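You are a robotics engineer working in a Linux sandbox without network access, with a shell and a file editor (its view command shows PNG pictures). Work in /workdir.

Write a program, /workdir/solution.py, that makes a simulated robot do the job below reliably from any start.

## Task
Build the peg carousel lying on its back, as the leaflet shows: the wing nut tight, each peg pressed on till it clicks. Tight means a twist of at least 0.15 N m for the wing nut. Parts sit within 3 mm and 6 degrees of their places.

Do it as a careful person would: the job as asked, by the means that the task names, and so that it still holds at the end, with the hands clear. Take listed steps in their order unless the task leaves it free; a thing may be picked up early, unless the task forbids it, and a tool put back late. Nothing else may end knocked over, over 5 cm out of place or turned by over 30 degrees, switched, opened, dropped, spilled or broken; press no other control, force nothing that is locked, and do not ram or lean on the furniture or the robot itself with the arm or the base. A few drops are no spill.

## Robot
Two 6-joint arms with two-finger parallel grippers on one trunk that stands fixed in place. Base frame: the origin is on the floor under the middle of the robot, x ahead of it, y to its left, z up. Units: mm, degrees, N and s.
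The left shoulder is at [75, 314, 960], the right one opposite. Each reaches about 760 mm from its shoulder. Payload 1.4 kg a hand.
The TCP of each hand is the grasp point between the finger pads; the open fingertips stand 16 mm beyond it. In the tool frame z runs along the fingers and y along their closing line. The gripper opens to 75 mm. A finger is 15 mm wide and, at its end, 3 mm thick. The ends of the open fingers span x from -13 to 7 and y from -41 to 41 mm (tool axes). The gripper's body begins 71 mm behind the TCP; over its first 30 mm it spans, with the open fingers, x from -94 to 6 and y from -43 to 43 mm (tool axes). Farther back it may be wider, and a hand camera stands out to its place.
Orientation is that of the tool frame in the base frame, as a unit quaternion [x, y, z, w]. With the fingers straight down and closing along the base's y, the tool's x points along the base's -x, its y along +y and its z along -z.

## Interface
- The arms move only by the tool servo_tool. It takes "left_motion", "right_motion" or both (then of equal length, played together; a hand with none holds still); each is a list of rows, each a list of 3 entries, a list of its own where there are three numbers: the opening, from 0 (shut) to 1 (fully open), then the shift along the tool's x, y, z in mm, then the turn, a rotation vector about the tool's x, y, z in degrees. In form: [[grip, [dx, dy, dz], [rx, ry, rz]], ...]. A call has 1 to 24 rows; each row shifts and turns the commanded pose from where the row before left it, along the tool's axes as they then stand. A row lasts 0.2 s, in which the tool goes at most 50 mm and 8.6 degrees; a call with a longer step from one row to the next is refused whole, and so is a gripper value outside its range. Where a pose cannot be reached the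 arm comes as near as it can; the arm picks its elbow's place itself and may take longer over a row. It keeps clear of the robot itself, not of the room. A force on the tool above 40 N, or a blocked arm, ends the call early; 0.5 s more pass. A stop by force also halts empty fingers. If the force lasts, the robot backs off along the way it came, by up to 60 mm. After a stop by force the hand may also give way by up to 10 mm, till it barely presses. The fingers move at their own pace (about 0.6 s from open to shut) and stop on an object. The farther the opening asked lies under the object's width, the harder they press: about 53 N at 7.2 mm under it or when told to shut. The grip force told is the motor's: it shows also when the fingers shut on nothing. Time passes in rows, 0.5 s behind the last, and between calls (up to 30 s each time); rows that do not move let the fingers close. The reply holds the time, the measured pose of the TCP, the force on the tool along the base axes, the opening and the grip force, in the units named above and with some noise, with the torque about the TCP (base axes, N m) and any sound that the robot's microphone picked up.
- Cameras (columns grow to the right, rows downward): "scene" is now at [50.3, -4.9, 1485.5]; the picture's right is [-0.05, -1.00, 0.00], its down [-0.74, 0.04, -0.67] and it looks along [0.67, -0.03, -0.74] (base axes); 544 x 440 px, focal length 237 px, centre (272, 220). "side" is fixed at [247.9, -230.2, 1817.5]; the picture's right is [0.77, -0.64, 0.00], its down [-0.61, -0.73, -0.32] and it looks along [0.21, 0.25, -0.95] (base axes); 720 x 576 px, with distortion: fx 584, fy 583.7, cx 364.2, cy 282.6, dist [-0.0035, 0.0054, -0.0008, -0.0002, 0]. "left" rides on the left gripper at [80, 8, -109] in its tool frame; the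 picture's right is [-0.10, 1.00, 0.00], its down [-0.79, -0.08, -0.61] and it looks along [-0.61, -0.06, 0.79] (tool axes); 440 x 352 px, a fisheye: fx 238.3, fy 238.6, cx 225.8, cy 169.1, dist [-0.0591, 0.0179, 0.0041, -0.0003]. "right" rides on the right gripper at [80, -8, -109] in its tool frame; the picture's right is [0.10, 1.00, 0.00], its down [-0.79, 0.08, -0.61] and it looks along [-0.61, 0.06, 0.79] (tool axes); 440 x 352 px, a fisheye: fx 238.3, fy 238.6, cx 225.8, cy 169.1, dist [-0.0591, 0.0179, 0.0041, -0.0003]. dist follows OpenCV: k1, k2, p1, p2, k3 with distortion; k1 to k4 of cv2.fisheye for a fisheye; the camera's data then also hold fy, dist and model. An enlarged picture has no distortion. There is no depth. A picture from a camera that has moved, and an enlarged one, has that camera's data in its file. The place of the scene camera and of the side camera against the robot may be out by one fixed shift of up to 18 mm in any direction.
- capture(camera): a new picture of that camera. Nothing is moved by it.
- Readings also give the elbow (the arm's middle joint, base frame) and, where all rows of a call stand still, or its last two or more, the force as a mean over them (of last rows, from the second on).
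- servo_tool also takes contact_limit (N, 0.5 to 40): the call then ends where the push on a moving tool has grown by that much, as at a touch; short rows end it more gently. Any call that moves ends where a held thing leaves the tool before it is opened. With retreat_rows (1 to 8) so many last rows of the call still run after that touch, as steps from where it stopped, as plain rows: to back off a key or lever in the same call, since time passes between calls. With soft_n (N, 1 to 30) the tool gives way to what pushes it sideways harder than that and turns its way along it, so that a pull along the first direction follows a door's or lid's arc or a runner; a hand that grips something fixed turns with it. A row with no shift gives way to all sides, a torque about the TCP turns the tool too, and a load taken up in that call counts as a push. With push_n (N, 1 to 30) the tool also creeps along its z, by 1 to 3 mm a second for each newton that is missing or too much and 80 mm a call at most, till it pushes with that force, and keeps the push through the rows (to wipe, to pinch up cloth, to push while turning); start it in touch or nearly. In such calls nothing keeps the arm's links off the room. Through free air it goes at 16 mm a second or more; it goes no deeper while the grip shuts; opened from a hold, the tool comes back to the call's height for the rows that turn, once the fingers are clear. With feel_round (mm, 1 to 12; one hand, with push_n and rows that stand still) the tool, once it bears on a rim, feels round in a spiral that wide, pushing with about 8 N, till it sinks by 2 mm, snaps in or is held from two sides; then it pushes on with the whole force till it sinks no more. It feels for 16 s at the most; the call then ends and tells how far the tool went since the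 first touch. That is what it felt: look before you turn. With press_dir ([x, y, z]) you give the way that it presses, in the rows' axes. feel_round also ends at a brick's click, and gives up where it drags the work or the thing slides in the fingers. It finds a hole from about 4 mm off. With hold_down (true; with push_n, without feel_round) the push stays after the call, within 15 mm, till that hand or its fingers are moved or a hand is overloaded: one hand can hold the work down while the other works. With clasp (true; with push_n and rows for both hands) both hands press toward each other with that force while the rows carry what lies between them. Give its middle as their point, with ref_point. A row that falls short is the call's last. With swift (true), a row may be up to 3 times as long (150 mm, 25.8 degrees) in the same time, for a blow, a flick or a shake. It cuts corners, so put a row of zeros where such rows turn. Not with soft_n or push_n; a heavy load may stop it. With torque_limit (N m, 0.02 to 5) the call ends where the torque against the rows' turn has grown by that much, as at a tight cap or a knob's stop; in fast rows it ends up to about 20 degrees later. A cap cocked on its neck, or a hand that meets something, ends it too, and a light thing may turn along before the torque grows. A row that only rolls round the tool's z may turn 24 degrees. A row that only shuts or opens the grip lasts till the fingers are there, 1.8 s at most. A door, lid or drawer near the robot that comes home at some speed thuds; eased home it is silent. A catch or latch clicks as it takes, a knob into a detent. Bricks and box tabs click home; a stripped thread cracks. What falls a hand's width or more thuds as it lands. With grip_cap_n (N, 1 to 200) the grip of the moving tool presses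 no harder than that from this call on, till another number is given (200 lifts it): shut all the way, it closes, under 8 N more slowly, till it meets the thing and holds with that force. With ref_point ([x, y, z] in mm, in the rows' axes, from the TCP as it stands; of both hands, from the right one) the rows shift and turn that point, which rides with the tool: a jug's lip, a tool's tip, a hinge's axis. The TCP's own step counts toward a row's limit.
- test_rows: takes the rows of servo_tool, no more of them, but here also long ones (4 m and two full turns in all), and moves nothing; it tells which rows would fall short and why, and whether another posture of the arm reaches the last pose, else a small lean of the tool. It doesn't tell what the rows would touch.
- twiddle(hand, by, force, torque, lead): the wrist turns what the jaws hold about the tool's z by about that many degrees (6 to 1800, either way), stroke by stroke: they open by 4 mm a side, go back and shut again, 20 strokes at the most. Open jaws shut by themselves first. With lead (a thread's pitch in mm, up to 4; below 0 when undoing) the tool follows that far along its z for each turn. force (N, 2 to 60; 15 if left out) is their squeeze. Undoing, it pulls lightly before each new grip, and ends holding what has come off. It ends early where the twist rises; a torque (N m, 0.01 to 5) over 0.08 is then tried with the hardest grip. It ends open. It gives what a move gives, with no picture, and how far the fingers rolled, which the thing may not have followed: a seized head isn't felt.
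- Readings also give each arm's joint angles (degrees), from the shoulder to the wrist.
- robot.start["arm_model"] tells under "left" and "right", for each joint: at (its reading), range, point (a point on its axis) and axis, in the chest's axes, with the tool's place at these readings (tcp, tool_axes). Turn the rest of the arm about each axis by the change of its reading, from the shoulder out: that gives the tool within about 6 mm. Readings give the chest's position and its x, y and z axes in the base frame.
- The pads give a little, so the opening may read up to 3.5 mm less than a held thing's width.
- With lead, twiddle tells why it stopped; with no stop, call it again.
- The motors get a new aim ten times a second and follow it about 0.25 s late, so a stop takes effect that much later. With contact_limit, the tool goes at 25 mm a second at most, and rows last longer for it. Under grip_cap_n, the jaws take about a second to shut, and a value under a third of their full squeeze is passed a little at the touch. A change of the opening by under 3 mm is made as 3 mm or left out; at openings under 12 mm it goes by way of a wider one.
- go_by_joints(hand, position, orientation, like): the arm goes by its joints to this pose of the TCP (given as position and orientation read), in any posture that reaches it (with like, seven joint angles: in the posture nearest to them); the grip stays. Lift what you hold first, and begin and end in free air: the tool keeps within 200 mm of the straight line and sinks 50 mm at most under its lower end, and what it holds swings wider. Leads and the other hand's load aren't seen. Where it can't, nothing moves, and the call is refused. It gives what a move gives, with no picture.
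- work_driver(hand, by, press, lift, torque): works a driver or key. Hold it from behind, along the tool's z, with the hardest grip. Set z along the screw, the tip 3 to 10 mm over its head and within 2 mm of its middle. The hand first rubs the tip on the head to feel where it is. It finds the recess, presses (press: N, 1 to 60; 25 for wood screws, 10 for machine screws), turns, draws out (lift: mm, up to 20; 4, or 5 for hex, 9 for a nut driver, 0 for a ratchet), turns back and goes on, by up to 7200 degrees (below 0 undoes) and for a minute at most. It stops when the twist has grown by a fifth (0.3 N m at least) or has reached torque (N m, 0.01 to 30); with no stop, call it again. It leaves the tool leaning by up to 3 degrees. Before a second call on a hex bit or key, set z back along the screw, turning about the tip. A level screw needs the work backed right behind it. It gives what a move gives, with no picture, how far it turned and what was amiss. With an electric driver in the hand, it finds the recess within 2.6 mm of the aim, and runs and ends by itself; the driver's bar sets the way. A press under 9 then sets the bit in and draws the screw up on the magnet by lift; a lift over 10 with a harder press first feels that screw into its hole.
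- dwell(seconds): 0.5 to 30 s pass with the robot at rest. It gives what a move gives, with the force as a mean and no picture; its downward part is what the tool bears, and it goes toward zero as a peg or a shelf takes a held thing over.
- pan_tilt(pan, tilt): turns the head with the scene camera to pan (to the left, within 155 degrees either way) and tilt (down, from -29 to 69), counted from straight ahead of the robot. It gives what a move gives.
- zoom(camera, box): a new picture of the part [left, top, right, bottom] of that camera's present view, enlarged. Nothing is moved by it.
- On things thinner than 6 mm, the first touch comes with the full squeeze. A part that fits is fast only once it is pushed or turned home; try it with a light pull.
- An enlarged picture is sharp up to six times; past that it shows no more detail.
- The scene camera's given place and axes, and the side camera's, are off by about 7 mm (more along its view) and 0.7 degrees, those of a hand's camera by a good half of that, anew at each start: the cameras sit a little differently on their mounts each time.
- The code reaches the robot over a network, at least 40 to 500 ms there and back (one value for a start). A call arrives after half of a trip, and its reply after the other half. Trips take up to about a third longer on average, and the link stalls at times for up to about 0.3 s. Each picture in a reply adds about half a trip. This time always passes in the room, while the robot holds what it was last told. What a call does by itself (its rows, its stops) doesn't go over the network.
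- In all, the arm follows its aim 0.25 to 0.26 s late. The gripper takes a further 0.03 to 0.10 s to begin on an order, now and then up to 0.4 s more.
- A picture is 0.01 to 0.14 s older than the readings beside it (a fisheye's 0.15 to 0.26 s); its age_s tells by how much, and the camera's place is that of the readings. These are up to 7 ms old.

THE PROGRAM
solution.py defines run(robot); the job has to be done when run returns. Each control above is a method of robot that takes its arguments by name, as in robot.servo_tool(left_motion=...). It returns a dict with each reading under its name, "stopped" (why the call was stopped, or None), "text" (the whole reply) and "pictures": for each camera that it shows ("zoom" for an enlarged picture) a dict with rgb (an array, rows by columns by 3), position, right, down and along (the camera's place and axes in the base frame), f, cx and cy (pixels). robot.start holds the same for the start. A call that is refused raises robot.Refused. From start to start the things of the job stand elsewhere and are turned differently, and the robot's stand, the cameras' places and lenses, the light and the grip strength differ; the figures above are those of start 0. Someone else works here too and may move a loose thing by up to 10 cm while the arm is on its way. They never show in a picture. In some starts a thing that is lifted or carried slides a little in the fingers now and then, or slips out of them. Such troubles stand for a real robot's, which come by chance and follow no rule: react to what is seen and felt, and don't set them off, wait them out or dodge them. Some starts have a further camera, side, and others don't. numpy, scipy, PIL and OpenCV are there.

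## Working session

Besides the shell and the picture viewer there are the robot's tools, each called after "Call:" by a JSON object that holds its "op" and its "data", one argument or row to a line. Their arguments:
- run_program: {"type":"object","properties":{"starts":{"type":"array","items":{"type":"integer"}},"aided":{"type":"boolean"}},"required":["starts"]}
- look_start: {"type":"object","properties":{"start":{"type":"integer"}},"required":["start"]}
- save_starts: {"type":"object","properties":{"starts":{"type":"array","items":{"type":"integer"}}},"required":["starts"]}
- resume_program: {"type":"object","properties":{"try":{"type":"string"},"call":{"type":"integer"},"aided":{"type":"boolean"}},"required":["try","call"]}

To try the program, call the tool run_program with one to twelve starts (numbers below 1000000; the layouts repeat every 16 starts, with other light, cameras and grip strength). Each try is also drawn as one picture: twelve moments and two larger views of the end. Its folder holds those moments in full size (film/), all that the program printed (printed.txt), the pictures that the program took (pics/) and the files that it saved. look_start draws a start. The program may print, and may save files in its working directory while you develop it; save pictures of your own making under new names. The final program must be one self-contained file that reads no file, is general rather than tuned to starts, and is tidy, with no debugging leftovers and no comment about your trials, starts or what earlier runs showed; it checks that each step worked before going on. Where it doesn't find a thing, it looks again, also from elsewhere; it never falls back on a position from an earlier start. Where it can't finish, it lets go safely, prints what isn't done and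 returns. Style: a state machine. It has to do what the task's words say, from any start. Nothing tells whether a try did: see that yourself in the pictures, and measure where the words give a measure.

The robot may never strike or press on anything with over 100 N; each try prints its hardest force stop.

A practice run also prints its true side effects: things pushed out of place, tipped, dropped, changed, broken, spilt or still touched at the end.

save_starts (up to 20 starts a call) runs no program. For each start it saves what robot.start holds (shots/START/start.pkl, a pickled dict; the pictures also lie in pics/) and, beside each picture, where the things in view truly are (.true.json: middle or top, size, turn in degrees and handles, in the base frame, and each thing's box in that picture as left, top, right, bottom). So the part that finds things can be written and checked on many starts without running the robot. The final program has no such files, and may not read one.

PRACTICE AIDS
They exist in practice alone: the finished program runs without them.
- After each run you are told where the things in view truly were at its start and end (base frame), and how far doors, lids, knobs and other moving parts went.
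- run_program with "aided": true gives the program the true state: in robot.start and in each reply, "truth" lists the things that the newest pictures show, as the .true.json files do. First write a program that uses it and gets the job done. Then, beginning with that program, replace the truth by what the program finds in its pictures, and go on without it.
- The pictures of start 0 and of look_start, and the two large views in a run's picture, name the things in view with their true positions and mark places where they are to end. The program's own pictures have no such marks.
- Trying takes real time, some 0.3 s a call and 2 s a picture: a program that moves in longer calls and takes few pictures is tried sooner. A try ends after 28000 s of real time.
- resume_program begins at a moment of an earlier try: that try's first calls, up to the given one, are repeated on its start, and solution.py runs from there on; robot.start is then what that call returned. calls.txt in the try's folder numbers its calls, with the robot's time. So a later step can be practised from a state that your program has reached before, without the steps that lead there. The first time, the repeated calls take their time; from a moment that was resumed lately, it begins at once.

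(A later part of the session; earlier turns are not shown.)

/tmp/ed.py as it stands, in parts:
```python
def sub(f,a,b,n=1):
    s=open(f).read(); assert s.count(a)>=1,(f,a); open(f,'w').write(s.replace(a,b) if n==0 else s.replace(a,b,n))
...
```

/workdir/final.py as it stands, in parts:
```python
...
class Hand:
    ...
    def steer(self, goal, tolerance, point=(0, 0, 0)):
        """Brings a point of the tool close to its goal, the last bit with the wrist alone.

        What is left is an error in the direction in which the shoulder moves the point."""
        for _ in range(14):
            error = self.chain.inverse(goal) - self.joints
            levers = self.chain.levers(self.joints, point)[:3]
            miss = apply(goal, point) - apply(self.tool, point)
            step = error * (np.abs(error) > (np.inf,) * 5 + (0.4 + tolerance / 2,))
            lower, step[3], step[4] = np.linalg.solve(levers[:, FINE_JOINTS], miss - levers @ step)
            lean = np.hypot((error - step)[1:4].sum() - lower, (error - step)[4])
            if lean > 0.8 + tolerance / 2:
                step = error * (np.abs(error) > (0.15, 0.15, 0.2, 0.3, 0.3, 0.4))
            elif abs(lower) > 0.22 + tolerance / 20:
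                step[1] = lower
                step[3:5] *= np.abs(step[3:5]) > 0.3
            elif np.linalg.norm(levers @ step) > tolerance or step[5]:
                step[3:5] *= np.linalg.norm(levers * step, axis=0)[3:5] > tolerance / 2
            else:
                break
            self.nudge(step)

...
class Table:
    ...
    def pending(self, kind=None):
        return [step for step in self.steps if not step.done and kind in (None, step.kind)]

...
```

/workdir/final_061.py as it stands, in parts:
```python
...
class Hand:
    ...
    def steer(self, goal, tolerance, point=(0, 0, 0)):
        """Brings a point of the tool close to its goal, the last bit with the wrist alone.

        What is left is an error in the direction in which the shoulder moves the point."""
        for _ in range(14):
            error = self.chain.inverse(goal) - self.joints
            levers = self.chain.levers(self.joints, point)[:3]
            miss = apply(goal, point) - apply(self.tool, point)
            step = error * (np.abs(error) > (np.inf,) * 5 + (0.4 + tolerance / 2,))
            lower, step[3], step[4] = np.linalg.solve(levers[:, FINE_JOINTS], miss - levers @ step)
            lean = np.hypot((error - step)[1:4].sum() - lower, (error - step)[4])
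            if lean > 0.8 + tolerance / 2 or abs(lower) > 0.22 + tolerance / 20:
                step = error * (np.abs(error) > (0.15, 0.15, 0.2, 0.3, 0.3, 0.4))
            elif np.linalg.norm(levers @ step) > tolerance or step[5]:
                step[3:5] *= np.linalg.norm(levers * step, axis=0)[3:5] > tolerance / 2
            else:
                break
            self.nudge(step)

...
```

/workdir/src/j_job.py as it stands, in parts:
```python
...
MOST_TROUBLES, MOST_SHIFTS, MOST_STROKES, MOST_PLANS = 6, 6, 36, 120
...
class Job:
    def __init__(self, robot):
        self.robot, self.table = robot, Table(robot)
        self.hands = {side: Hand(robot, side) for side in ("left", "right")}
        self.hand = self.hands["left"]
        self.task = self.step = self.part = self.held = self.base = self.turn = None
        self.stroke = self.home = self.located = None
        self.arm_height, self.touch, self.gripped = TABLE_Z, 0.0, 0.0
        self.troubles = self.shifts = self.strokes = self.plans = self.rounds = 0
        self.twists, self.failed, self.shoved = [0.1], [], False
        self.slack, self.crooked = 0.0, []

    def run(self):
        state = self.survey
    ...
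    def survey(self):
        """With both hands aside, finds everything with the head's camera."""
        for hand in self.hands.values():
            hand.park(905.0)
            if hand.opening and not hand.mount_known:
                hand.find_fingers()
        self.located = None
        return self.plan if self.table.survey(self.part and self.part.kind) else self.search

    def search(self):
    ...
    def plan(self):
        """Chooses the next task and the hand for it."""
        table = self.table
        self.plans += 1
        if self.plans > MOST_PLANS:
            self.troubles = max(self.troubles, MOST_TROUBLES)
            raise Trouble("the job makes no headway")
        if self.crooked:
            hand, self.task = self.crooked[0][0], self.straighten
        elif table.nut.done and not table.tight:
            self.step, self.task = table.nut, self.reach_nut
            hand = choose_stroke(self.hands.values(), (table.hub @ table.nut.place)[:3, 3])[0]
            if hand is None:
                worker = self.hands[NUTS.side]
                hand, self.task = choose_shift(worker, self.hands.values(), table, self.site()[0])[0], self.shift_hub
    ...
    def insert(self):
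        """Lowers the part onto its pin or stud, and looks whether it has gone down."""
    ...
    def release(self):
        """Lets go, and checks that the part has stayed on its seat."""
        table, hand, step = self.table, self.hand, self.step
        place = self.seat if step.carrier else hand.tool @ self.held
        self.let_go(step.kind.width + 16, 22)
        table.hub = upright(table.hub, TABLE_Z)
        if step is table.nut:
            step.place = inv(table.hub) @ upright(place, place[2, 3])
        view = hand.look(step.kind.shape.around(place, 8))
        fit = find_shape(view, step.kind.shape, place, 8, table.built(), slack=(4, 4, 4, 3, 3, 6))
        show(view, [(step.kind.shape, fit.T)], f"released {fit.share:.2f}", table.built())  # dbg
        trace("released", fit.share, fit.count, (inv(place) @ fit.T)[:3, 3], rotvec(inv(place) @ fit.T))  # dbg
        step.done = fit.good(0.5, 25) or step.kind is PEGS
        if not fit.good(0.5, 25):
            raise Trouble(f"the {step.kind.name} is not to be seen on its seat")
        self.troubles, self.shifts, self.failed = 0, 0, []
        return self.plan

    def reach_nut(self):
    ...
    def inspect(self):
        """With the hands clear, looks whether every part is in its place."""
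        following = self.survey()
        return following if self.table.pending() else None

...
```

View /workdir/v/a.png

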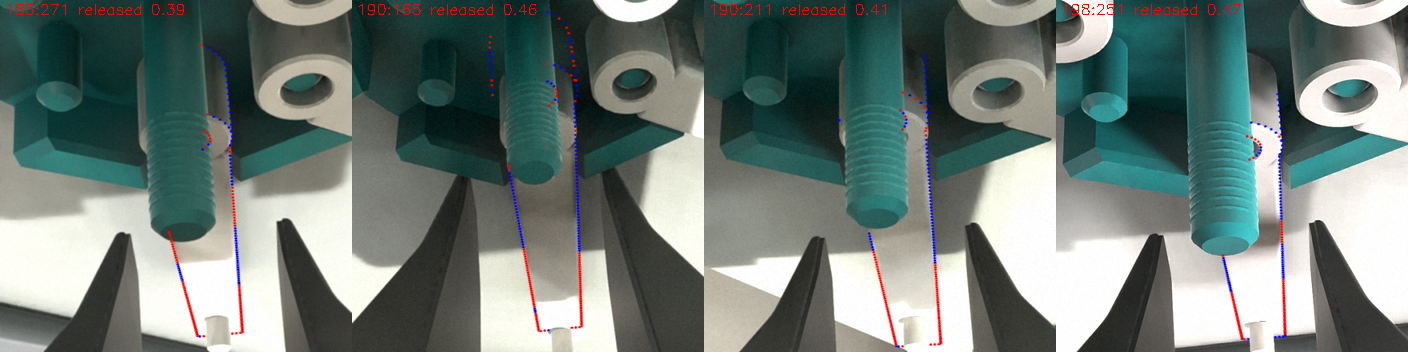

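```bash
cd /workdir && cat src/i_table.py; cat /tmp/chk.py; cat /tmp/plain.py
```

```text
# ---------------------------------------------------------------------------------------------
# What is known of the things on the table
# ---------------------------------------------------------------------------------------------
MOST_HEAD_ERROR = 36.0


class Part:
    def __init__(self, kind, T):
        self.kind, self.T = kind, T


class Table:
    def __init__(self, robot):
        self.robot = robot
        self.steps = leaflet_steps()
        self.hub, self.loose, self.swings, self.trays, self.edge = None, [], {}, [], None
        self.head_error, self.head_errors = np.zeros(3), []
        self.arms = [step for step in self.steps if step.kind is ARMS]
        self.nut = next(step for step in self.steps if step.kind is NUTS)
        self.tight, self.unseen, self.awkward, self.lens = False, [], [], None

    def pending(self, kind=None):
        return [step for step in self.steps if not step.done and kind in (None, step.kind)]

    def riders(self, but=None):
        return [(step.kind.shape, step.place) for step in self.steps if step.done and step is not but]

    def carousel(self):
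        return Loaded(HUB, self.riders())

    def built(self, but=None):
        return [(HUB, self.hub)] + [(shape, self.hub @ T) for shape, T in self.riders(but)]

    def strewn(self, but=None):
        return [(part.kind.shape, part.T) for part in self.loose if part is not but]

    def handle(self):
        """What the hub is held by to move it, and where on the hub that is."""
        return (WINGS, self.nut.place) if self.nut.done else (HUBS, pose())

    def floor_at(self, place):
        return TRAY_Z if tray_gap(self.trays, place) < 0 else TABLE_Z

    def picture(self, xs, ys):
        """An enlarged picture of a part of the table, from the head."""
        corners = np.array(list(itertools.product(xs, ys, (TABLE_Z, TABLE_Z + 60)))) - self.head_error
        box = zoom_box(self.lens, apply(inv(View(self.lens).camera), corners))
        view = View(self.robot.zoom(camera="scene", box=box)["pictures"]["zoom"])
        view.camera = shifted(view.camera, self.head_error)
        return view

    def survey(self, in_hand, close_views=()):
        """Finds the things in the head's pictures and any others. Tells whether the next step has what it needs."""
        self.robot.pan_tilt(pan=0, tilt=58)
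        self.lens = self.robot.capture(camera="scene")["pictures"]["scene"]
        whole = self.picture((120, 720), (-540, 540))
        rise = (whole.camera[2, 3] - TABLE_Z) * (1 / find_trays(whole)[1] - 1) * UP
        self.head_error, whole.camera = self.head_error + rise, shifted(whole.camera, rise)
        self.trays, self.edge = find_trays(whole)[0], find_table_edge(whole)
        middle, left, right = (self.picture((230, 690), ys) for ys in ((-210, 210), (90, 500), (-500, -90)))
        hubs = (spot_hub(view, self.carousel()) for view in (middle, left, right, *close_views))
        hub = next((hub for hub in hubs if hub is not None), None)
        if hub is None:
            return False
        self.hub, self.loose, self.swings = hub, [], {}
        self.check_seats(in_hand)
        for kind in (PEGS, DISCS, NUTS, ARMS):
            views = ([left, middle, right] if kind is ARMS else [right, middle, left]) + list(close_views)
            wanted = len(self.pending(kind)) - (kind is in_hand)
            unseen = [step for step in self.unseen if step.kind is kind]
            found = spot(views, kind.shape, wanted + len(unseen), self.floor_at, self.built() + self.strewn())
            self.loose += [Part(kind, upright(T, self.floor_at(apply(T, kind.shape.middle)))) for T in found]
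            for step in unseen[:max(0, len(found) - wanted)]:
                step.done = False
        self.tight &= self.nut.done
        for view in (middle, left, right):  # dbg
            show(view, self.built() + self.strewn(), "survey", index=True)  # dbg
        for view in close_views:  # dbg
            show(view, self.built() + self.strewn(), "close", index=True)  # dbg
        return all(step.kind in [in_hand] + [part.kind for part in self.loose] for step in self.pending()[:1])

    def check_seats(self, in_hand):
        """Notes mounted parts that are not to be seen, a part that has fallen into its seat, and the
        angles by which the arms are swung aside in their slots."""
        view = self.picture(*(self.hub[:2, 3, None] + (-140, 140)))
        hub = fit_shape(view, self.carousel(), self.hub, (4, 4, 5, 1, 1, 2), reaches=(10,) + NARROW).T

        def seated(step):
            others = [(Loaded(HUB, self.riders(step)), hub)]
            starts = [hub @ step.place @ flat(0, 0, 0, yaw) for yaw in step.kind.sways]
            return max(fit_shape(view, step.kind.shape, T, (2, 2, 1.5, 0.5, 0.5, 3), others, NARROW).merit()
                       for T in starts)

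        self.unseen = [step for step in self.steps if step.done and seated(step) < 0.45]
        trace("seated", [(int(step.done), round(seated(step), 2)) for step in self.steps])  # dbg
        show(view, [(self.carousel(), hub)], "seats")  # dbg
        for step in self.pending()[:1]:
            step.done = step.kind not in (PEGS, in_hand) and seated(step) > 0.65
        for arm in self.arms if self.nut.done else ():
            others = [(Loaded(HUB, self.riders(arm)), hub)]
            fit = max((fit_shape(view, ARM, hub @ arm.seat @ flat(0, 0, 0, swing), (0.4, 0.5, 0.2, 0.2, 0.2, 3), others,
                                 NARROW) for swing in (-2.5, 0, 2.5)), key=Fit.merit)
            if fit.good(0.25):
                self.swings[arm] = np.degrees(apply(inv(hub @ arm.seat) @ fit.T, (ARM_STUD, 0, 0))[1] / ARM_STUD)
        trace("swings", np.array([self.swings.get(arm, np.nan) for arm in self.arms]))  # dbg

    def correct(self, by):
        """Takes in how far from the head's sighting a hand has found a thing, and shifts the rest to match."""
        if np.linalg.norm((self.head_error + by)[:2]) < MOST_HEAD_ERROR:
            self.head_errors.append(self.head_error + by)
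            change = (np.median(self.head_errors[-3:], axis=0) - self.head_error) * (1, 1, 0)
            self.head_error, self.edge = self.head_error + change, self.edge + change[0]
            self.trays = [shifted(tray, change) for tray in self.trays]
            for part in self.loose:
                part.T = shifted(part.T, change)


import numpy as np,sys
def check(name,hub,arms,disc,pegs,nut):
    hx,hy,hyaw=hub; h=lambda a:np.array([np.cos(np.radians(a)),np.sin(np.radians(a))])
    c=np.array([hx,hy])-37*h(hyaw+90)
    def dev(p,r):
        return min((np.linalg.norm(np.array(p[:2])-c-r*h(hyaw+60*k)),k) for k in range(6))
    A=[dev(a,69.75) for a in arms]; P=[dev(p,117-1) for p in pegs]
    ang=max(abs((a[2]-hyaw+30)%60-30) for a in arms)
    print(name,'arms %.1f mm %d deg'%(max(A)[0],ang),'pegs %.1f mm'%max(P)[0],'disc %.1f nut %.1f'%(np.linalg.norm(disc-c),np.linalg.norm(nut[:2]-c)),'slots',len({k for _,k in A}),len({k for _,k in P}),'nut yaw',(nut[2]-hyaw)%180)
for line in open(sys.argv[1]):
    name,rest=line.split(':'); v=[np.array(x.split(),float) for x in rest.split(';')]
    check(name,v[0],v[1:7],v[7],v[8:14],v[14])
import sys; sys.path.insert(0,'/workdir/dev')
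from lib import *
def run(robot):
    dev_run(robot)
```

```bash
cd /workdir && python - <<'E'
import sys; sys.path.insert(0,'tools')
from ed import *
import inspect; print(inspect.signature(sub))
E
cat tools/ed.py
```

```text
(f, a, b, n=1)
def sub(f,a,b,n=1):
    s=open(f).read(); assert s.count(a)>=1,(f,a); open(f,'w').write(s.replace(a,b) if n==0 else s.replace(a,b,n))
def cut(f,a,b,new=''):
    s=open(f).read(); i=s.index(a); j=s.index(b,i) if b else len(s); open(f,'w').write(s[:i]+new+s[j:])
```

```bash
cd /workdir && python - <<'E'
import sys; sys.path.insert(0,'tools')
from ed import *
sub('src/f_hand.py','''            if lean > 0.8 + tolerance / 2:
                step = error * (np.abs(error) > (0.15, 0.15, 0.2, 0.3, 0.3, 0.4))
            elif abs(lower) > 0.22 + tolerance / 20:
                step[1] = lower
                step[3:5] *= np.abs(step[3:5]) > 0.3
''','''            if lean > 0.8 + tolerance / 2 or abs(lower) > 0.22 + tolerance / 20:
                step = error * (np.abs(error) > (0.15, 0.15, 0.2, 0.3, 0.3, 0.4))
''')
sub('src/j_job.py','''        self.troubles, self.shifts, self.failed = 0, 0, []
        return self.plan
''','''        return self.plan
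''')
sub('src/j_job.py','''        self.plans += 1
        if self.plans > MOST_PLANS:''','''        self.plans += 1
        if len(table.pending()) < self.remaining:
            self.remaining, self.troubles, self.shifts, self.failed = len(table.pending()), 0, 0, []
        if self.plans > MOST_PLANS:''')
sub('src/j_job.py','''        self.slack, self.crooked = 0.0, []

    def run(self):''','''        self.slack, self.crooked, self.remaining = 0.0, [], len(self.table.steps)

    def run(self):''')
E
python tools/build.py && diff final.py final_061.py | head -80; python -m pyflakes final.py 2>/dev/null | head; awk 'length>120' final.py | wc -l
```

```text
/workdir/final.py 2037 lines; long: []
undefined []
unused [] attrs []
1105,1107c1105,1106
<     """The strain at a seat, where an outstretched arm is too coarse. A peg's press needs reach and room to spare."""
<     elbow = hand.chain.inverse(T)[2]
<     cost = strain(hand, T, kind.width + 12, points) + max(0, 26 - elbow)
---
>     """The strain at a seat. A peg needs reach to spare, and room for the aim of its press."""
>     cost = strain(hand, T, kind.width + 12, points)
1109c1108
<         cost += 0.4 * max(0, 35 - elbow)
---
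>         cost += 0.4 * max(0, 35 - hand.chain.inverse(T)[2])
1143,1144c1142,1143
< def free_places(hand, table, kind):
<     """Where on the hand's own tray there is room for a part."""
---
> def easy_places(hand, table, kind, seats):
>     """Free places on the trays from which a part is easily brought to one of the seats."""
1150,1169c1149,1150
<             and others.query(apply(T, kind.shape.outline)[:, :2])[0].min() > 20]
< 
< 
< def fetch_cost(hand, table, kind, T):
<     """How hard it would be to bring a part from this pose to the next seat for its kind."""
<     seats = [seat for step in table.pending(kind)[:1] for seat in kind.variants(table.hub @ step.seat)]
<     return choose_grasp(hand, table, kind, Part(kind, T), seats)[0] if seats else np.inf
< 
< 
< def choose_place(hand, table, part, held):
<     """Where to set a held part down, in easy reach now and next time. A peg goes beside the pin that it stood on."""
<     kind, points = part.kind, obstacles(table.strewn())
<     if kind is PEGS:
<         places = [shifted(part.T, 20 * heading(yaw)) for yaw in ALL_ROUND]
<         options = [(tray_gap(table.trays, T[:3, 3]) / 4, T) for T in places]
<     else:
<         options = [(apart(T, pose(hand.chain.base)) / 60, T) for T in [part.T] + free_places(hand, table, kind)]
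<     options = [(cost + min(99, strain(hand, T @ inv(held), hand.width + 16, points)), T) for cost, T in options]
<     options.sort(key=lambda option: option[0])
<     return min(options[:40], key=lambda option: option[0] + min(25, fetch_cost(hand, table, kind, option[1])))[1]
---
>             and others.query(apply(T, kind.shape.outline)[:, :2])[0].min() > 20
>             and choose_grasp(hand, table, kind, Part(kind, T), seats)[0] < 9 + seat_cost(hand, kind, seats[0])]
1371,1372c1352,1353
<         hub = next((hub for hub in hubs if hub is not None), None)
<         if hub is None:
---
>         self.hub, self.loose, self.swings = next((hub for hub in hubs if hub is not None), None), [], {}
>         if self.hub is None:
1374d1354
<         self.hub, self.loose, self.swings = hub, [], {}
1444c1424
<         self.slack, self.crooked, self.remaining = 0.0, [], len(self.table.steps)
---
>         self.slack, self.crooked = 0.0, []
1711,1712d1690
<         if len(table.pending()) < self.remaining:
<             self.remaining, self.troubles, self.shifts, self.failed = len(table.pending()), 0, 0, []
1821,1823c1799
<         most = 9 + seat_cost(hand, kind, table.hub @ self.step.seat)
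<         places = free_places(hand, table, kind) if kind in SPARE else []
<         places = [T for T in places if fetch_cost(hand, table, kind, T) < most]
---
>         places = kind in SPARE and easy_places(hand, table, kind, kind.variants(table.hub @ self.step.seat))
1826a1803,1805
>         points, origin = obstacles(table.strewn()), self.part.T
>         self.part.T = min(places, key=lambda T: strain(hand, T @ inv(self.held), SPARE[kind].opening, points)
>                           + kind.shape.distance(T, origin) / 100)
1834c1813
<         if step_cost(hand, table, table.hub, self.step, self.held) > (16 if kind is PEGS else 12) + 4 * self.shifts:
---
>         if step_cost(hand, table, table.hub, self.step, self.held) > 16 + 4 * self.shifts:
1927a1907
>         self.troubles, self.shifts, self.failed = 0, 0, []
2006,2007c1986,1989
<         """Sets the held part down on its tray."""
<         hand, place = self.hand, choose_place(self.hand, self.table, self.part, self.held)
---
>         """Sets the held part down at its place on the tray; a peg goes beside the pin that it stood on."""
>         table, hand, part = self.table, self.hand, self.part
>         places = [shifted(part.T, 20 * (part.kind is PEGS) * heading(yaw)) for yaw in ALL_ROUND]
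>         place = min(places, key=lambda T: tray_gap(table.trays, T[:3, 3]))
0
```

```bash
cd /workdir && cat src/h_plan.py
```

```text
# ---------------------------------------------------------------------------------------------
# The leaflet's steps, and the choice of grasps
# ---------------------------------------------------------------------------------------------
def block_corners(low, high):
    return np.array(list(itertools.product(*zip(low, high))), float)


class Kind:
    """How one kind of part is handled.

    `pinch` is the point of the part that goes between the pads, `depth` how far beyond the TCP it
    lies then; a rolled hand goes in less deep, as one finger hangs lower. `entry` is the part's
    height over its seat when it first touches the pin or stud; `lookout` higher, it does not hide
    that seat from the hand's camera."""

    def __init__(self, name, shape, side, pinch, depth, yaws, width, opening, period,
                 entry=0.0, tolerance=0.0, rest=0.0, lookout=25.0, play=(4, 1, 4, 1, 4, 1), focus=None,
                 sways=(0,), rolls=(0,), pitches=(0, 8, 12, 16, 19, 22, 25, 28, 34), easy_pitch=90):
        self.name, self.shape, self.side, self.width, self.opening = name, shape, side, width, opening
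        self.period, self.entry, self.tolerance, self.rest, self.play = period, entry, tolerance, rest, play
        self.pinch, self.lookout, self.sways = pinch, lookout, sways
        self.focus = block_corners(*focus) if focus else shape.around(pose(), 5)
        self.grasps = [[backed_off(pose(pinch, tool_turn(yaw, pitch, r)), depth + max(0, abs(roll) - 6) / 4)
                        for r in (roll, 0)]
                       + [0.1 * abs(pitch) + 1.5 * max(0, pitch - easy_pitch) + 0.3 * abs(roll)]
                       for yaw in yaws for pitch in pitches for roll in rolls]

    def variants(self, T):
        """The poses that are as good as this one."""
        return [T @ flat(0, 0, 0, yaw) for yaw in range(0, 360, self.period)]


ALL_ROUND = range(0, 360, 15)
HUBS = Kind("hub", HUB, "left", (0, 0, 32), 6.0, ALL_ROUND, 7.8, 36, 360, pitches=(0, 10, 20, 30, 38, 46))
ARMS = Kind("arm", ARM, "left", (33, 0, 11), 10.0, [0], 13.8, 29, 360, PIN_TOP - ARM_UNDERSIDE, 0.9,
            focus=((-10, -10, 0), (60, 10, 20)), sways=(-4, 0, 4), rolls=(0, -6, 6, -12, 12, -18, 18))
DISCS = Kind("disc", DISC, "right", (0, 0, 5), 11.5, ALL_ROUND, 54.5, 75, 30, CENTRE_STUD_TOP - ARM_TOP, 1.8,
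             lookout=70.0, play=(4, 4, 4, 3, 3, 1), pitches=(0, 8, 14, 18, 21, 24, 27, 30))
NUTS = Kind("wing nut", NUT, "right", (0, 0, 16), 9.0, (90, 270), 42.0, 68, 30,
            CENTRE_STUD_TOP - ARM_TOP - DISC_TOP, 1.0, 7.0, play=(1, 4, 4, 4, 2, 6), sways=range(0, 180, 15),
            pitches=(10, 14, 18, 20, 22, 24, 27, 30))
WINGS = Kind("wing nut", NUT, "right", (0, 0, 16), 9.0, (90, 270), 42.0, 75, 180, pitches=(15, 10, 20, 5, 25, 0, 32))
PEGS = Kind("peg", PEG, "right", (0, 0, 52), 4.0, (0, 180), 12.2, 44, 180, ARM_STUD_TOP - ARM_TOP, 1.1, 7.0,
            lookout=40.0, focus=((-14, -12, -8), (14, 12, 62)), sways=range(0, 180, 20), rolls=(0, -6, 6, -12, 12),
            easy_pitch=16)
NUDGES = Kind("arm", ARM, "right", (88, 0, 13), 11.0, (0, 180), 13.8, 40, 360, rolls=(0, -7, 7, -14, 14),
              pitches=(0, 8, 16, 22, -6, -10))
# Grasps that will not do for mounting a part, but serve to move it out of an awkward place.
SPARE = {ARMS: Kind("arm", ARM, "left", (48, 0, 11), 10.0, (0, 180), 13.8, 29, 360, sways=ARMS.sways,
                    rolls=(0, -9, 9, -18, 18), pitches=(0, 15, 30)),
         NUTS: Kind("wing nut", NUT, "right", (0, 0, 8), 11.0, (0, 180, -15, 15, 165, 195), 18.0, 32, 180,
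                    sways=NUTS.sways, rolls=(0, -9, 9), pitches=(0, -10, 10, -20, 20, 30))}


class Step:
    """One part's place in the carousel, in the hub's frame, and the step whose part carries it."""

    def __init__(self, kind, seat, carrier=None):
        self.kind, self.seat, self.place, self.carrier = kind, seat, seat, carrier
        self.done, self.tries = False, 0


def leaflet_steps():
    arms = [Step(ARMS, flat(0, 0, 0, slot) @ pose((PIN_RADIUS, 0, 0))) for slot in SLOT_ORDER]
    middle = [Step(DISCS, pose((0, 0, ARM_TOP))), Step(NUTS, pose((0, 0, ARM_TOP + DISC_TOP)))]
    return arms + middle + [Step(PEGS, arm.seat @ pose((ARM_STUD, 0, ARM_TOP)), arm) for arm in arms]


def block(low, high):
    return Solid(block_corners(low, high), HIDDEN, spacing=16)


HAND_BODY = [block((-94, -58, -105), (8, 58, -59)), block((-82, -38, -200), (-6, 38, -105)),
             block((66, -24, -136), (104, 24, -98)), block((-6, -16, -132), (70, 16, -112))]
BARE_FINGERS = {side: finger_shape(side, HIDDEN) for side in (-1, 1)}
HAND_POINTS = np.vstack([solid.edges[:, 0] for solid in HAND_BODY] + [OPEN_FINGERS.outline])
RIM_POINTS = np.array([about(2, side) @ (TRAY_HALF - 2, along, TRAY_RIM)
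                       for side in range(0, 360, 90) for along in range(-126, 127, 6)])
TRUNK_FRONT, TRUNK_TOP = 165.0, 863.0
NARROW_PLAY, ROOMY_PLAY = 9.0, 22.0
PEG_PRESS, SCREW_PRESS = 26.0, 24.0
LEAST_ROOM, RUN_UP, SHOVE, FINGER_TIP = 135.0, 22.0, 32.0, 16.0


def trunk_gap(T):
    """How far the hand stays from the robot's trunk. The robot follows no aim that lies inside it."""
    points = apply(T, HAND_POINTS)
    return np.maximum(points[:, 0] - TRUNK_FRONT, points[:, 2] - TRUNK_TOP).min()


def obstacles(things, trays=()):
    return np.vstack([np.zeros((0, 3))] + [apply(T, shape.outline) for shape, T in things]
                     + [apply(tray, RIM_POINTS) for tray in trays])


def pegs_among(things):
    return [thing for thing in things if thing[0] is PEG]


def clearance(T, opening, points):
    """About how far the hand at this pose stays from the points and, but for its fingers, the trays."""
    local = apply(inv(T), points)
    local = local[np.linalg.norm(local - (0, 0, -70), axis=1) < 180]
    gaps = [apply(T, solid.corners)[:, 2].min() - TABLE_Z - 13 for solid in HAND_BODY]
    for solids, y in [(HAND_BODY, 0)] + [(BARE_FINGERS[side], side * opening / 2) for side in (-1, 1)]:
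        gaps += [((local - (0, y, 0)) @ solid.planes[:, :3].T + solid.planes[:, 3]).max(1).min(initial=99)
                 for solid in solids]
    return min(gaps)


def strain(hand, T, opening=0.0, points=None):
    """0 for an easy pose, more for one near the arm's limits or near other things, inf for no pose."""
    margin = hand.chain.margin(T)
    if margin < 6:
        return np.inf
    gap = min(trunk_gap(T) - 8, 20 if points is None else clearance(T, opening, points))
    stretch = max(0, 30 - hand.chain.inverse(T)[2])
    return np.inf if gap < 2 else 0.3 * max(0, 22 - margin) + 0.4 * stretch + 0.6 * max(0, 10 - gap)


def seat_strain(hand, kind, T, points=None):
    """The strain at a seat, where an outstretched arm is too coarse. A peg's press needs reach and room to spare."""
    elbow = hand.chain.inverse(T)[2]
    cost = strain(hand, T, kind.width + 12, points) + max(0, 26 - elbow)
    if kind is PEGS and np.isfinite(cost):
        cost += 0.4 * max(0, 35 - elbow)
        cost += 0.8 * max(0, 14 - trunk_gap(hand.pressing(T, (0, 0, 50), PEG_PRESS)))
    return cost


def easiest_grasp(hand, kind, part, opening, points, seats, seat_points, failed):
    best = (np.inf, None, None)
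    for grasp, square, cost in sorted(kind.grasps, key=lambda option: option[2]):
        cost += 4 * sum(np.abs(rotvec(inv(grasp) @ other)).max() < 7 for other in failed)
        if cost < best[0] and np.isfinite(strain(hand, part @ grasp)):
            cost += strain(hand, part @ grasp, opening, points)
            if cost < best[0]:
                cost += min(seat_strain(hand, kind, seat @ square, seat_points) for seat in seats)
                best = min(best, (cost, grasp, inv(square)), key=lambda option: option[0])
    return best


def choose_grasp(hand, table, kind, part, seats, failed=()):
    """The easiest way to take a part and put it in one of the seats: cost, grasp, pose in the hand, opening.

    The fingers open wide where they can, less where room is short, and at worst slip in past what lies low."""
    things = table.strewn(part) + table.built()
    seat_points = obstacles(table.strewn(part) + pegs_among(table.built()))
    points = obstacles(things, table.trays)
    for extra, opening, near in ((0, kind.opening, points), (10, kind.width + NARROW_PLAY, points),
                                 (30, kind.width + NARROW_PLAY, obstacles(pegs_among(things)))):
        cost, grasp, held = easiest_grasp(hand, kind, part.T, opening, near, seats, seat_points, failed)
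        if grasp is not None:
            roomy = np.clip(kind.width + ROOMY_PLAY, opening, FULL_OPENING)
            opening = roomy if clearance(part.T @ grasp, roomy, points) > 4 else opening
            break
    return cost + extra, grasp, held, opening


def free_places(hand, table, kind):
    """Where on the hand's own tray there is room for a part."""
    others = KDTree(obstacles(table.strewn() + table.built())[:, :2])
    places = [tray @ flat(x, y, TRAY_Z - TABLE_Z, yaw) @ pose(-kind.shape.middle * (1, 1, 0))
              for tray in table.trays if tray[1, 3] * hand.chain.base[1] > 0
              for x, y in itertools.product(range(-90, 91, 45), repeat=2) for yaw in range(0, 360, 30)]
    return [T for T in places if tray_gap(table.trays, apply(T, kind.shape.box)).max() < -15
            and others.query(apply(T, kind.shape.outline)[:, :2])[0].min() > 20]


def fetch_cost(hand, table, kind, T):
    """How hard it would be to bring a part from this pose to the next seat for its kind."""
    seats = [seat for step in table.pending(kind)[:1] for seat in kind.variants(table.hub @ step.seat)]
    return choose_grasp(hand, table, kind, Part(kind, T), seats)[0] if seats else np.inf


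def choose_place(hand, table, part, held):
    """Where to set a held part down, in easy reach now and next time. A peg goes beside the pin that it stood on."""
    kind, points = part.kind, obstacles(table.strewn())
    if kind is PEGS:
        places = [shifted(part.T, 20 * heading(yaw)) for yaw in ALL_ROUND]
        options = [(tray_gap(table.trays, T[:3, 3]) / 4, T) for T in places]
    else:
        options = [(apart(T, pose(hand.chain.base)) / 60, T) for T in [part.T] + free_places(hand, table, kind)]
    options = [(cost + min(99, strain(hand, T @ inv(held), hand.width + 16, points)), T) for cost, T in options]
    options.sort(key=lambda option: option[0])
    return min(options[:40], key=lambda option: option[0] + min(25, fetch_cost(hand, table, kind, option[1])))[1]


def seat_cost(hand, kind, seat, held=None):
    """How hard it is for a hand to bring a part to this seat, with any grasp or the one it has."""
    if held is not None:
        return min(seat_strain(hand, kind, variant @ inv(held)) for variant in kind.variants(seat))
    best = np.inf
    for grasp, square, cost in kind.grasps:
        if cost < best and np.array_equal(grasp, square):
            best = min(best, cost + seat_strain(hand, kind, seat @ square))
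    return best


def hub_way(start, site, turn, count):
    return [flat(*(start[:3, 3] + share * (site - start[:3, 3])), yaw_of(start) + share * turn)
            for share in np.linspace(0, 1, count)]


def overhang(hub, arms, edge):
    """How far the feet of these arms come too near to the table's edge."""
    return max([0.0] + [edge + 8 - apply(hub @ arm.seat, (ARM_STUD, 0, 0))[0] for arm in arms])


def outer_end(hub, step):
    """Where the part of a step ends on the side away from the hub's middle."""
    return apply(hub @ step.seat, (ARM_LENGTH * (step.kind is ARMS), 0, 0))


def step_cost(hand, table, hub, step, held=None):
    """How hard a step is with the hub at this pose.

    An arm must not come down on a tray, a peg needs the table under its arm's foot, and places
    where a step has failed are better left."""
    if step.carrier and overhang(hub, [step.carrier], table.edge):
        return np.inf
    end = outer_end(hub, step)
    cost = 1.2 * max(0, 9 - tray_gap(table.trays, end)) * (step.kind is ARMS)
    cost += 4 * sum(np.linalg.norm(end - place) < 30 for place in table.awkward)
    return cost + seat_cost(hand, step.kind, hub @ step.seat, held)


def choose_shift(worker, movers, table, site):
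    """Which hand takes the hub, how, and by how much it turns it so that the next seats are in reach.

    It is taken by its stud, or by the nut once that is on, and then only turned the way that tightens."""
    steps = table.pending(table.pending()[0].kind)
    kind, handle = table.handle()
    arms, mounted = table.arms, [arm for arm in table.arms if arm.done]
    points = obstacles(table.strewn() + pegs_among(table.built()))
    options = []
    for turn in range(-180, 181, 5) if kind is HUBS else range(-180 * table.tight, 1, 5):
        way = hub_way(table.hub, site, turn, 12)
        costs = [step_cost(worker, table, way[-1], step) for step in steps[:4 if steps[0] in arms else 6]]
        cost = np.minimum(costs, 12).sum() + 10 * (min(costs if steps[0].carrier else costs[:1]) > 5) + abs(turn) / 200
        if mounted and kind is HUBS:
            swept = max(overhang(hub, mounted, table.edge) for hub in way[2:])
            cost += abs(turn) / 100 + overhang(way[-1], arms, table.edge) + swept
        options.append((cost, turn))
    best = (np.inf, None, None, None)
    for cost, turn in sorted(options):
        way = hub_way(table.hub, site, turn, 5 if mounted else 2)
        for hand, (grasp, _, extra) in itertools.product(movers, kind.grasps):
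            total = cost + extra + (hand is not worker)
            for hub, near in [(hub, None) for hub in way] + [(way[0], points)]:
                if total < best[0]:
                    total += strain(hand, hub @ handle @ grasp, kind.opening, near) / 2
            best = min(best, (total, hand, grasp, turn), key=lambda option: option[0])
    if best[1] is None:
        raise Trouble("the hub is out of reach")
    return best[1:]


def choose_stroke(hands, place):
    """The hand and grasp that can turn the nut by half a turn, and the nut's yaw at the end of such a stroke."""
    def margin(hand, T):
        return min(hand.chain.margin(T), trunk_gap(hand.pressing(T, (0, 0, 25), SCREW_PRESS)) - 16)

    best = (3.0, None, None, None)
    for hand, (rank, (grasp, _, _)) in itertools.product(hands, enumerate(WINGS.grasps[:len(WINGS.grasps) // 2])):
        margins = [margin(hand, flat(*place, yaw) @ grasp) for yaw in range(0, 360, 10)]
        worst = ndimage.minimum_filter1d(margins, 21, mode="wrap")
        merit = min(worst.max(), 14) - 0.5 * rank + 2 * (hand.side == WINGS.side)
        if worst.max() > 4:
            best = max(best, (merit, hand, grasp, 10 * worst.argmax() - 90), key=lambda option: option[0])
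    return best[1:]


def choose_nudge(hands, table, arm):
    """The hand and grasp, if any, that put the fingers astride the end of a mounted arm, well clear of the nut."""
    over_nut = (NUT, shifted(table.hub @ table.nut.place, 8 * UP))
    points = obstacles(table.strewn() + table.built(arm) + [over_nut], table.trays)
    best = (np.inf, None, None)
    for (rank, hand), (grasp, _, extra) in itertools.product(enumerate(hands), NUDGES.grasps):
        cost = 2 * rank + extra + strain(hand, table.hub @ arm.seat @ grasp, NUDGES.opening + 8, points)
        best = min(best, (cost, hand, grasp), key=lambda option: option[0])
    return best[1:]


def tray_gap(trays, places):
    """How far places lie outside the nearest tray; below zero on a tray."""
    gaps = [np.full(np.shape(places)[:-1], 999.0)]
    for tray in trays:
        out = np.abs(apply(inv(tray), places)[..., :2]) - TRAY_HALF + TRAY_CORNER
        gaps.append(np.linalg.norm(np.maximum(out, 0), axis=-1) + np.minimum(out.max(-1), 0) - TRAY_CORNER)
    return np.min(gaps, axis=0)


def site_costs(hands, table, places):
    """How ill places suit the hub: it needs room for the whole carousel, near to the arms that work on it."""
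    room = tray_gap(table.trays, places)
    for shape, T in table.strewn():
        if table.floor_at(T[:3, 3]) == TABLE_Z:
            room = np.minimum(room, np.linalg.norm(places[:, None, :2] - apply(T, shape.box)[:, :2], axis=2).min(1) - 5)
    reach = np.max([np.linalg.norm((places - hand.chain.base)[:, :2], axis=1) for hand in hands], axis=0)
    inset = places[:, 0] - table.edge
    return (reach / 10 + np.maximum(0, reach - 440) ** 2 / 50 + 1.0 * np.maximum(0, 350 - places[:, 0])
            + 1.5 * np.maximum(0, 138 - inset) + 20 * np.maximum(0, 112 - inset)
            + 0.6 * np.maximum(0, 168 - room) + 8 * np.maximum(0, 145 - room))


def choose_shove(hand, table):
    """Where the shut fingers begin to push the left tray outward, and by how much they move."""
    tray = max(table.trays, key=lambda T: T[1, 3])
    outward = heading(90 + wrap(yaw_of(tray), 90))
    tips = tray[:3, 3] - outward * (TRAY_HALF + RUN_UP) + 5 * UP
    way, points = outward * (RUN_UP + SHOVE), obstacles(table.strewn() + table.built())
    poses = [backed_off(pose(tips, tool_turn(yaw, pitch)), FINGER_TIP)
             for yaw in ALL_ROUND for pitch in (0, 10, 20, 30)]
    costs = [strain(hand, T, 0, points) + strain(hand, shifted(T, way)) + angle_between(-UP, T[:3, 2]) / 10
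             for T in poses]
    return poses[np.argmin(costs)] if np.isfinite(min(costs)) else None, way


def choose_site(hands, table):
    """The best place for the hub, and how much worse its present place is."""
    places = np.array([(x, y, TABLE_Z) for x in range(300, 600, 3) for y in range(-261, 262, 3)] + [table.hub[:3, 3]])
    costs = site_costs(hands, table, places)
    return places[costs.argmin()], costs[-1] - costs.min()
```

```bash
cd /workdir && cp final.py solution.py && cp final.py final_065.py && cp -r src src_bak065
```

```text
(no output)
```

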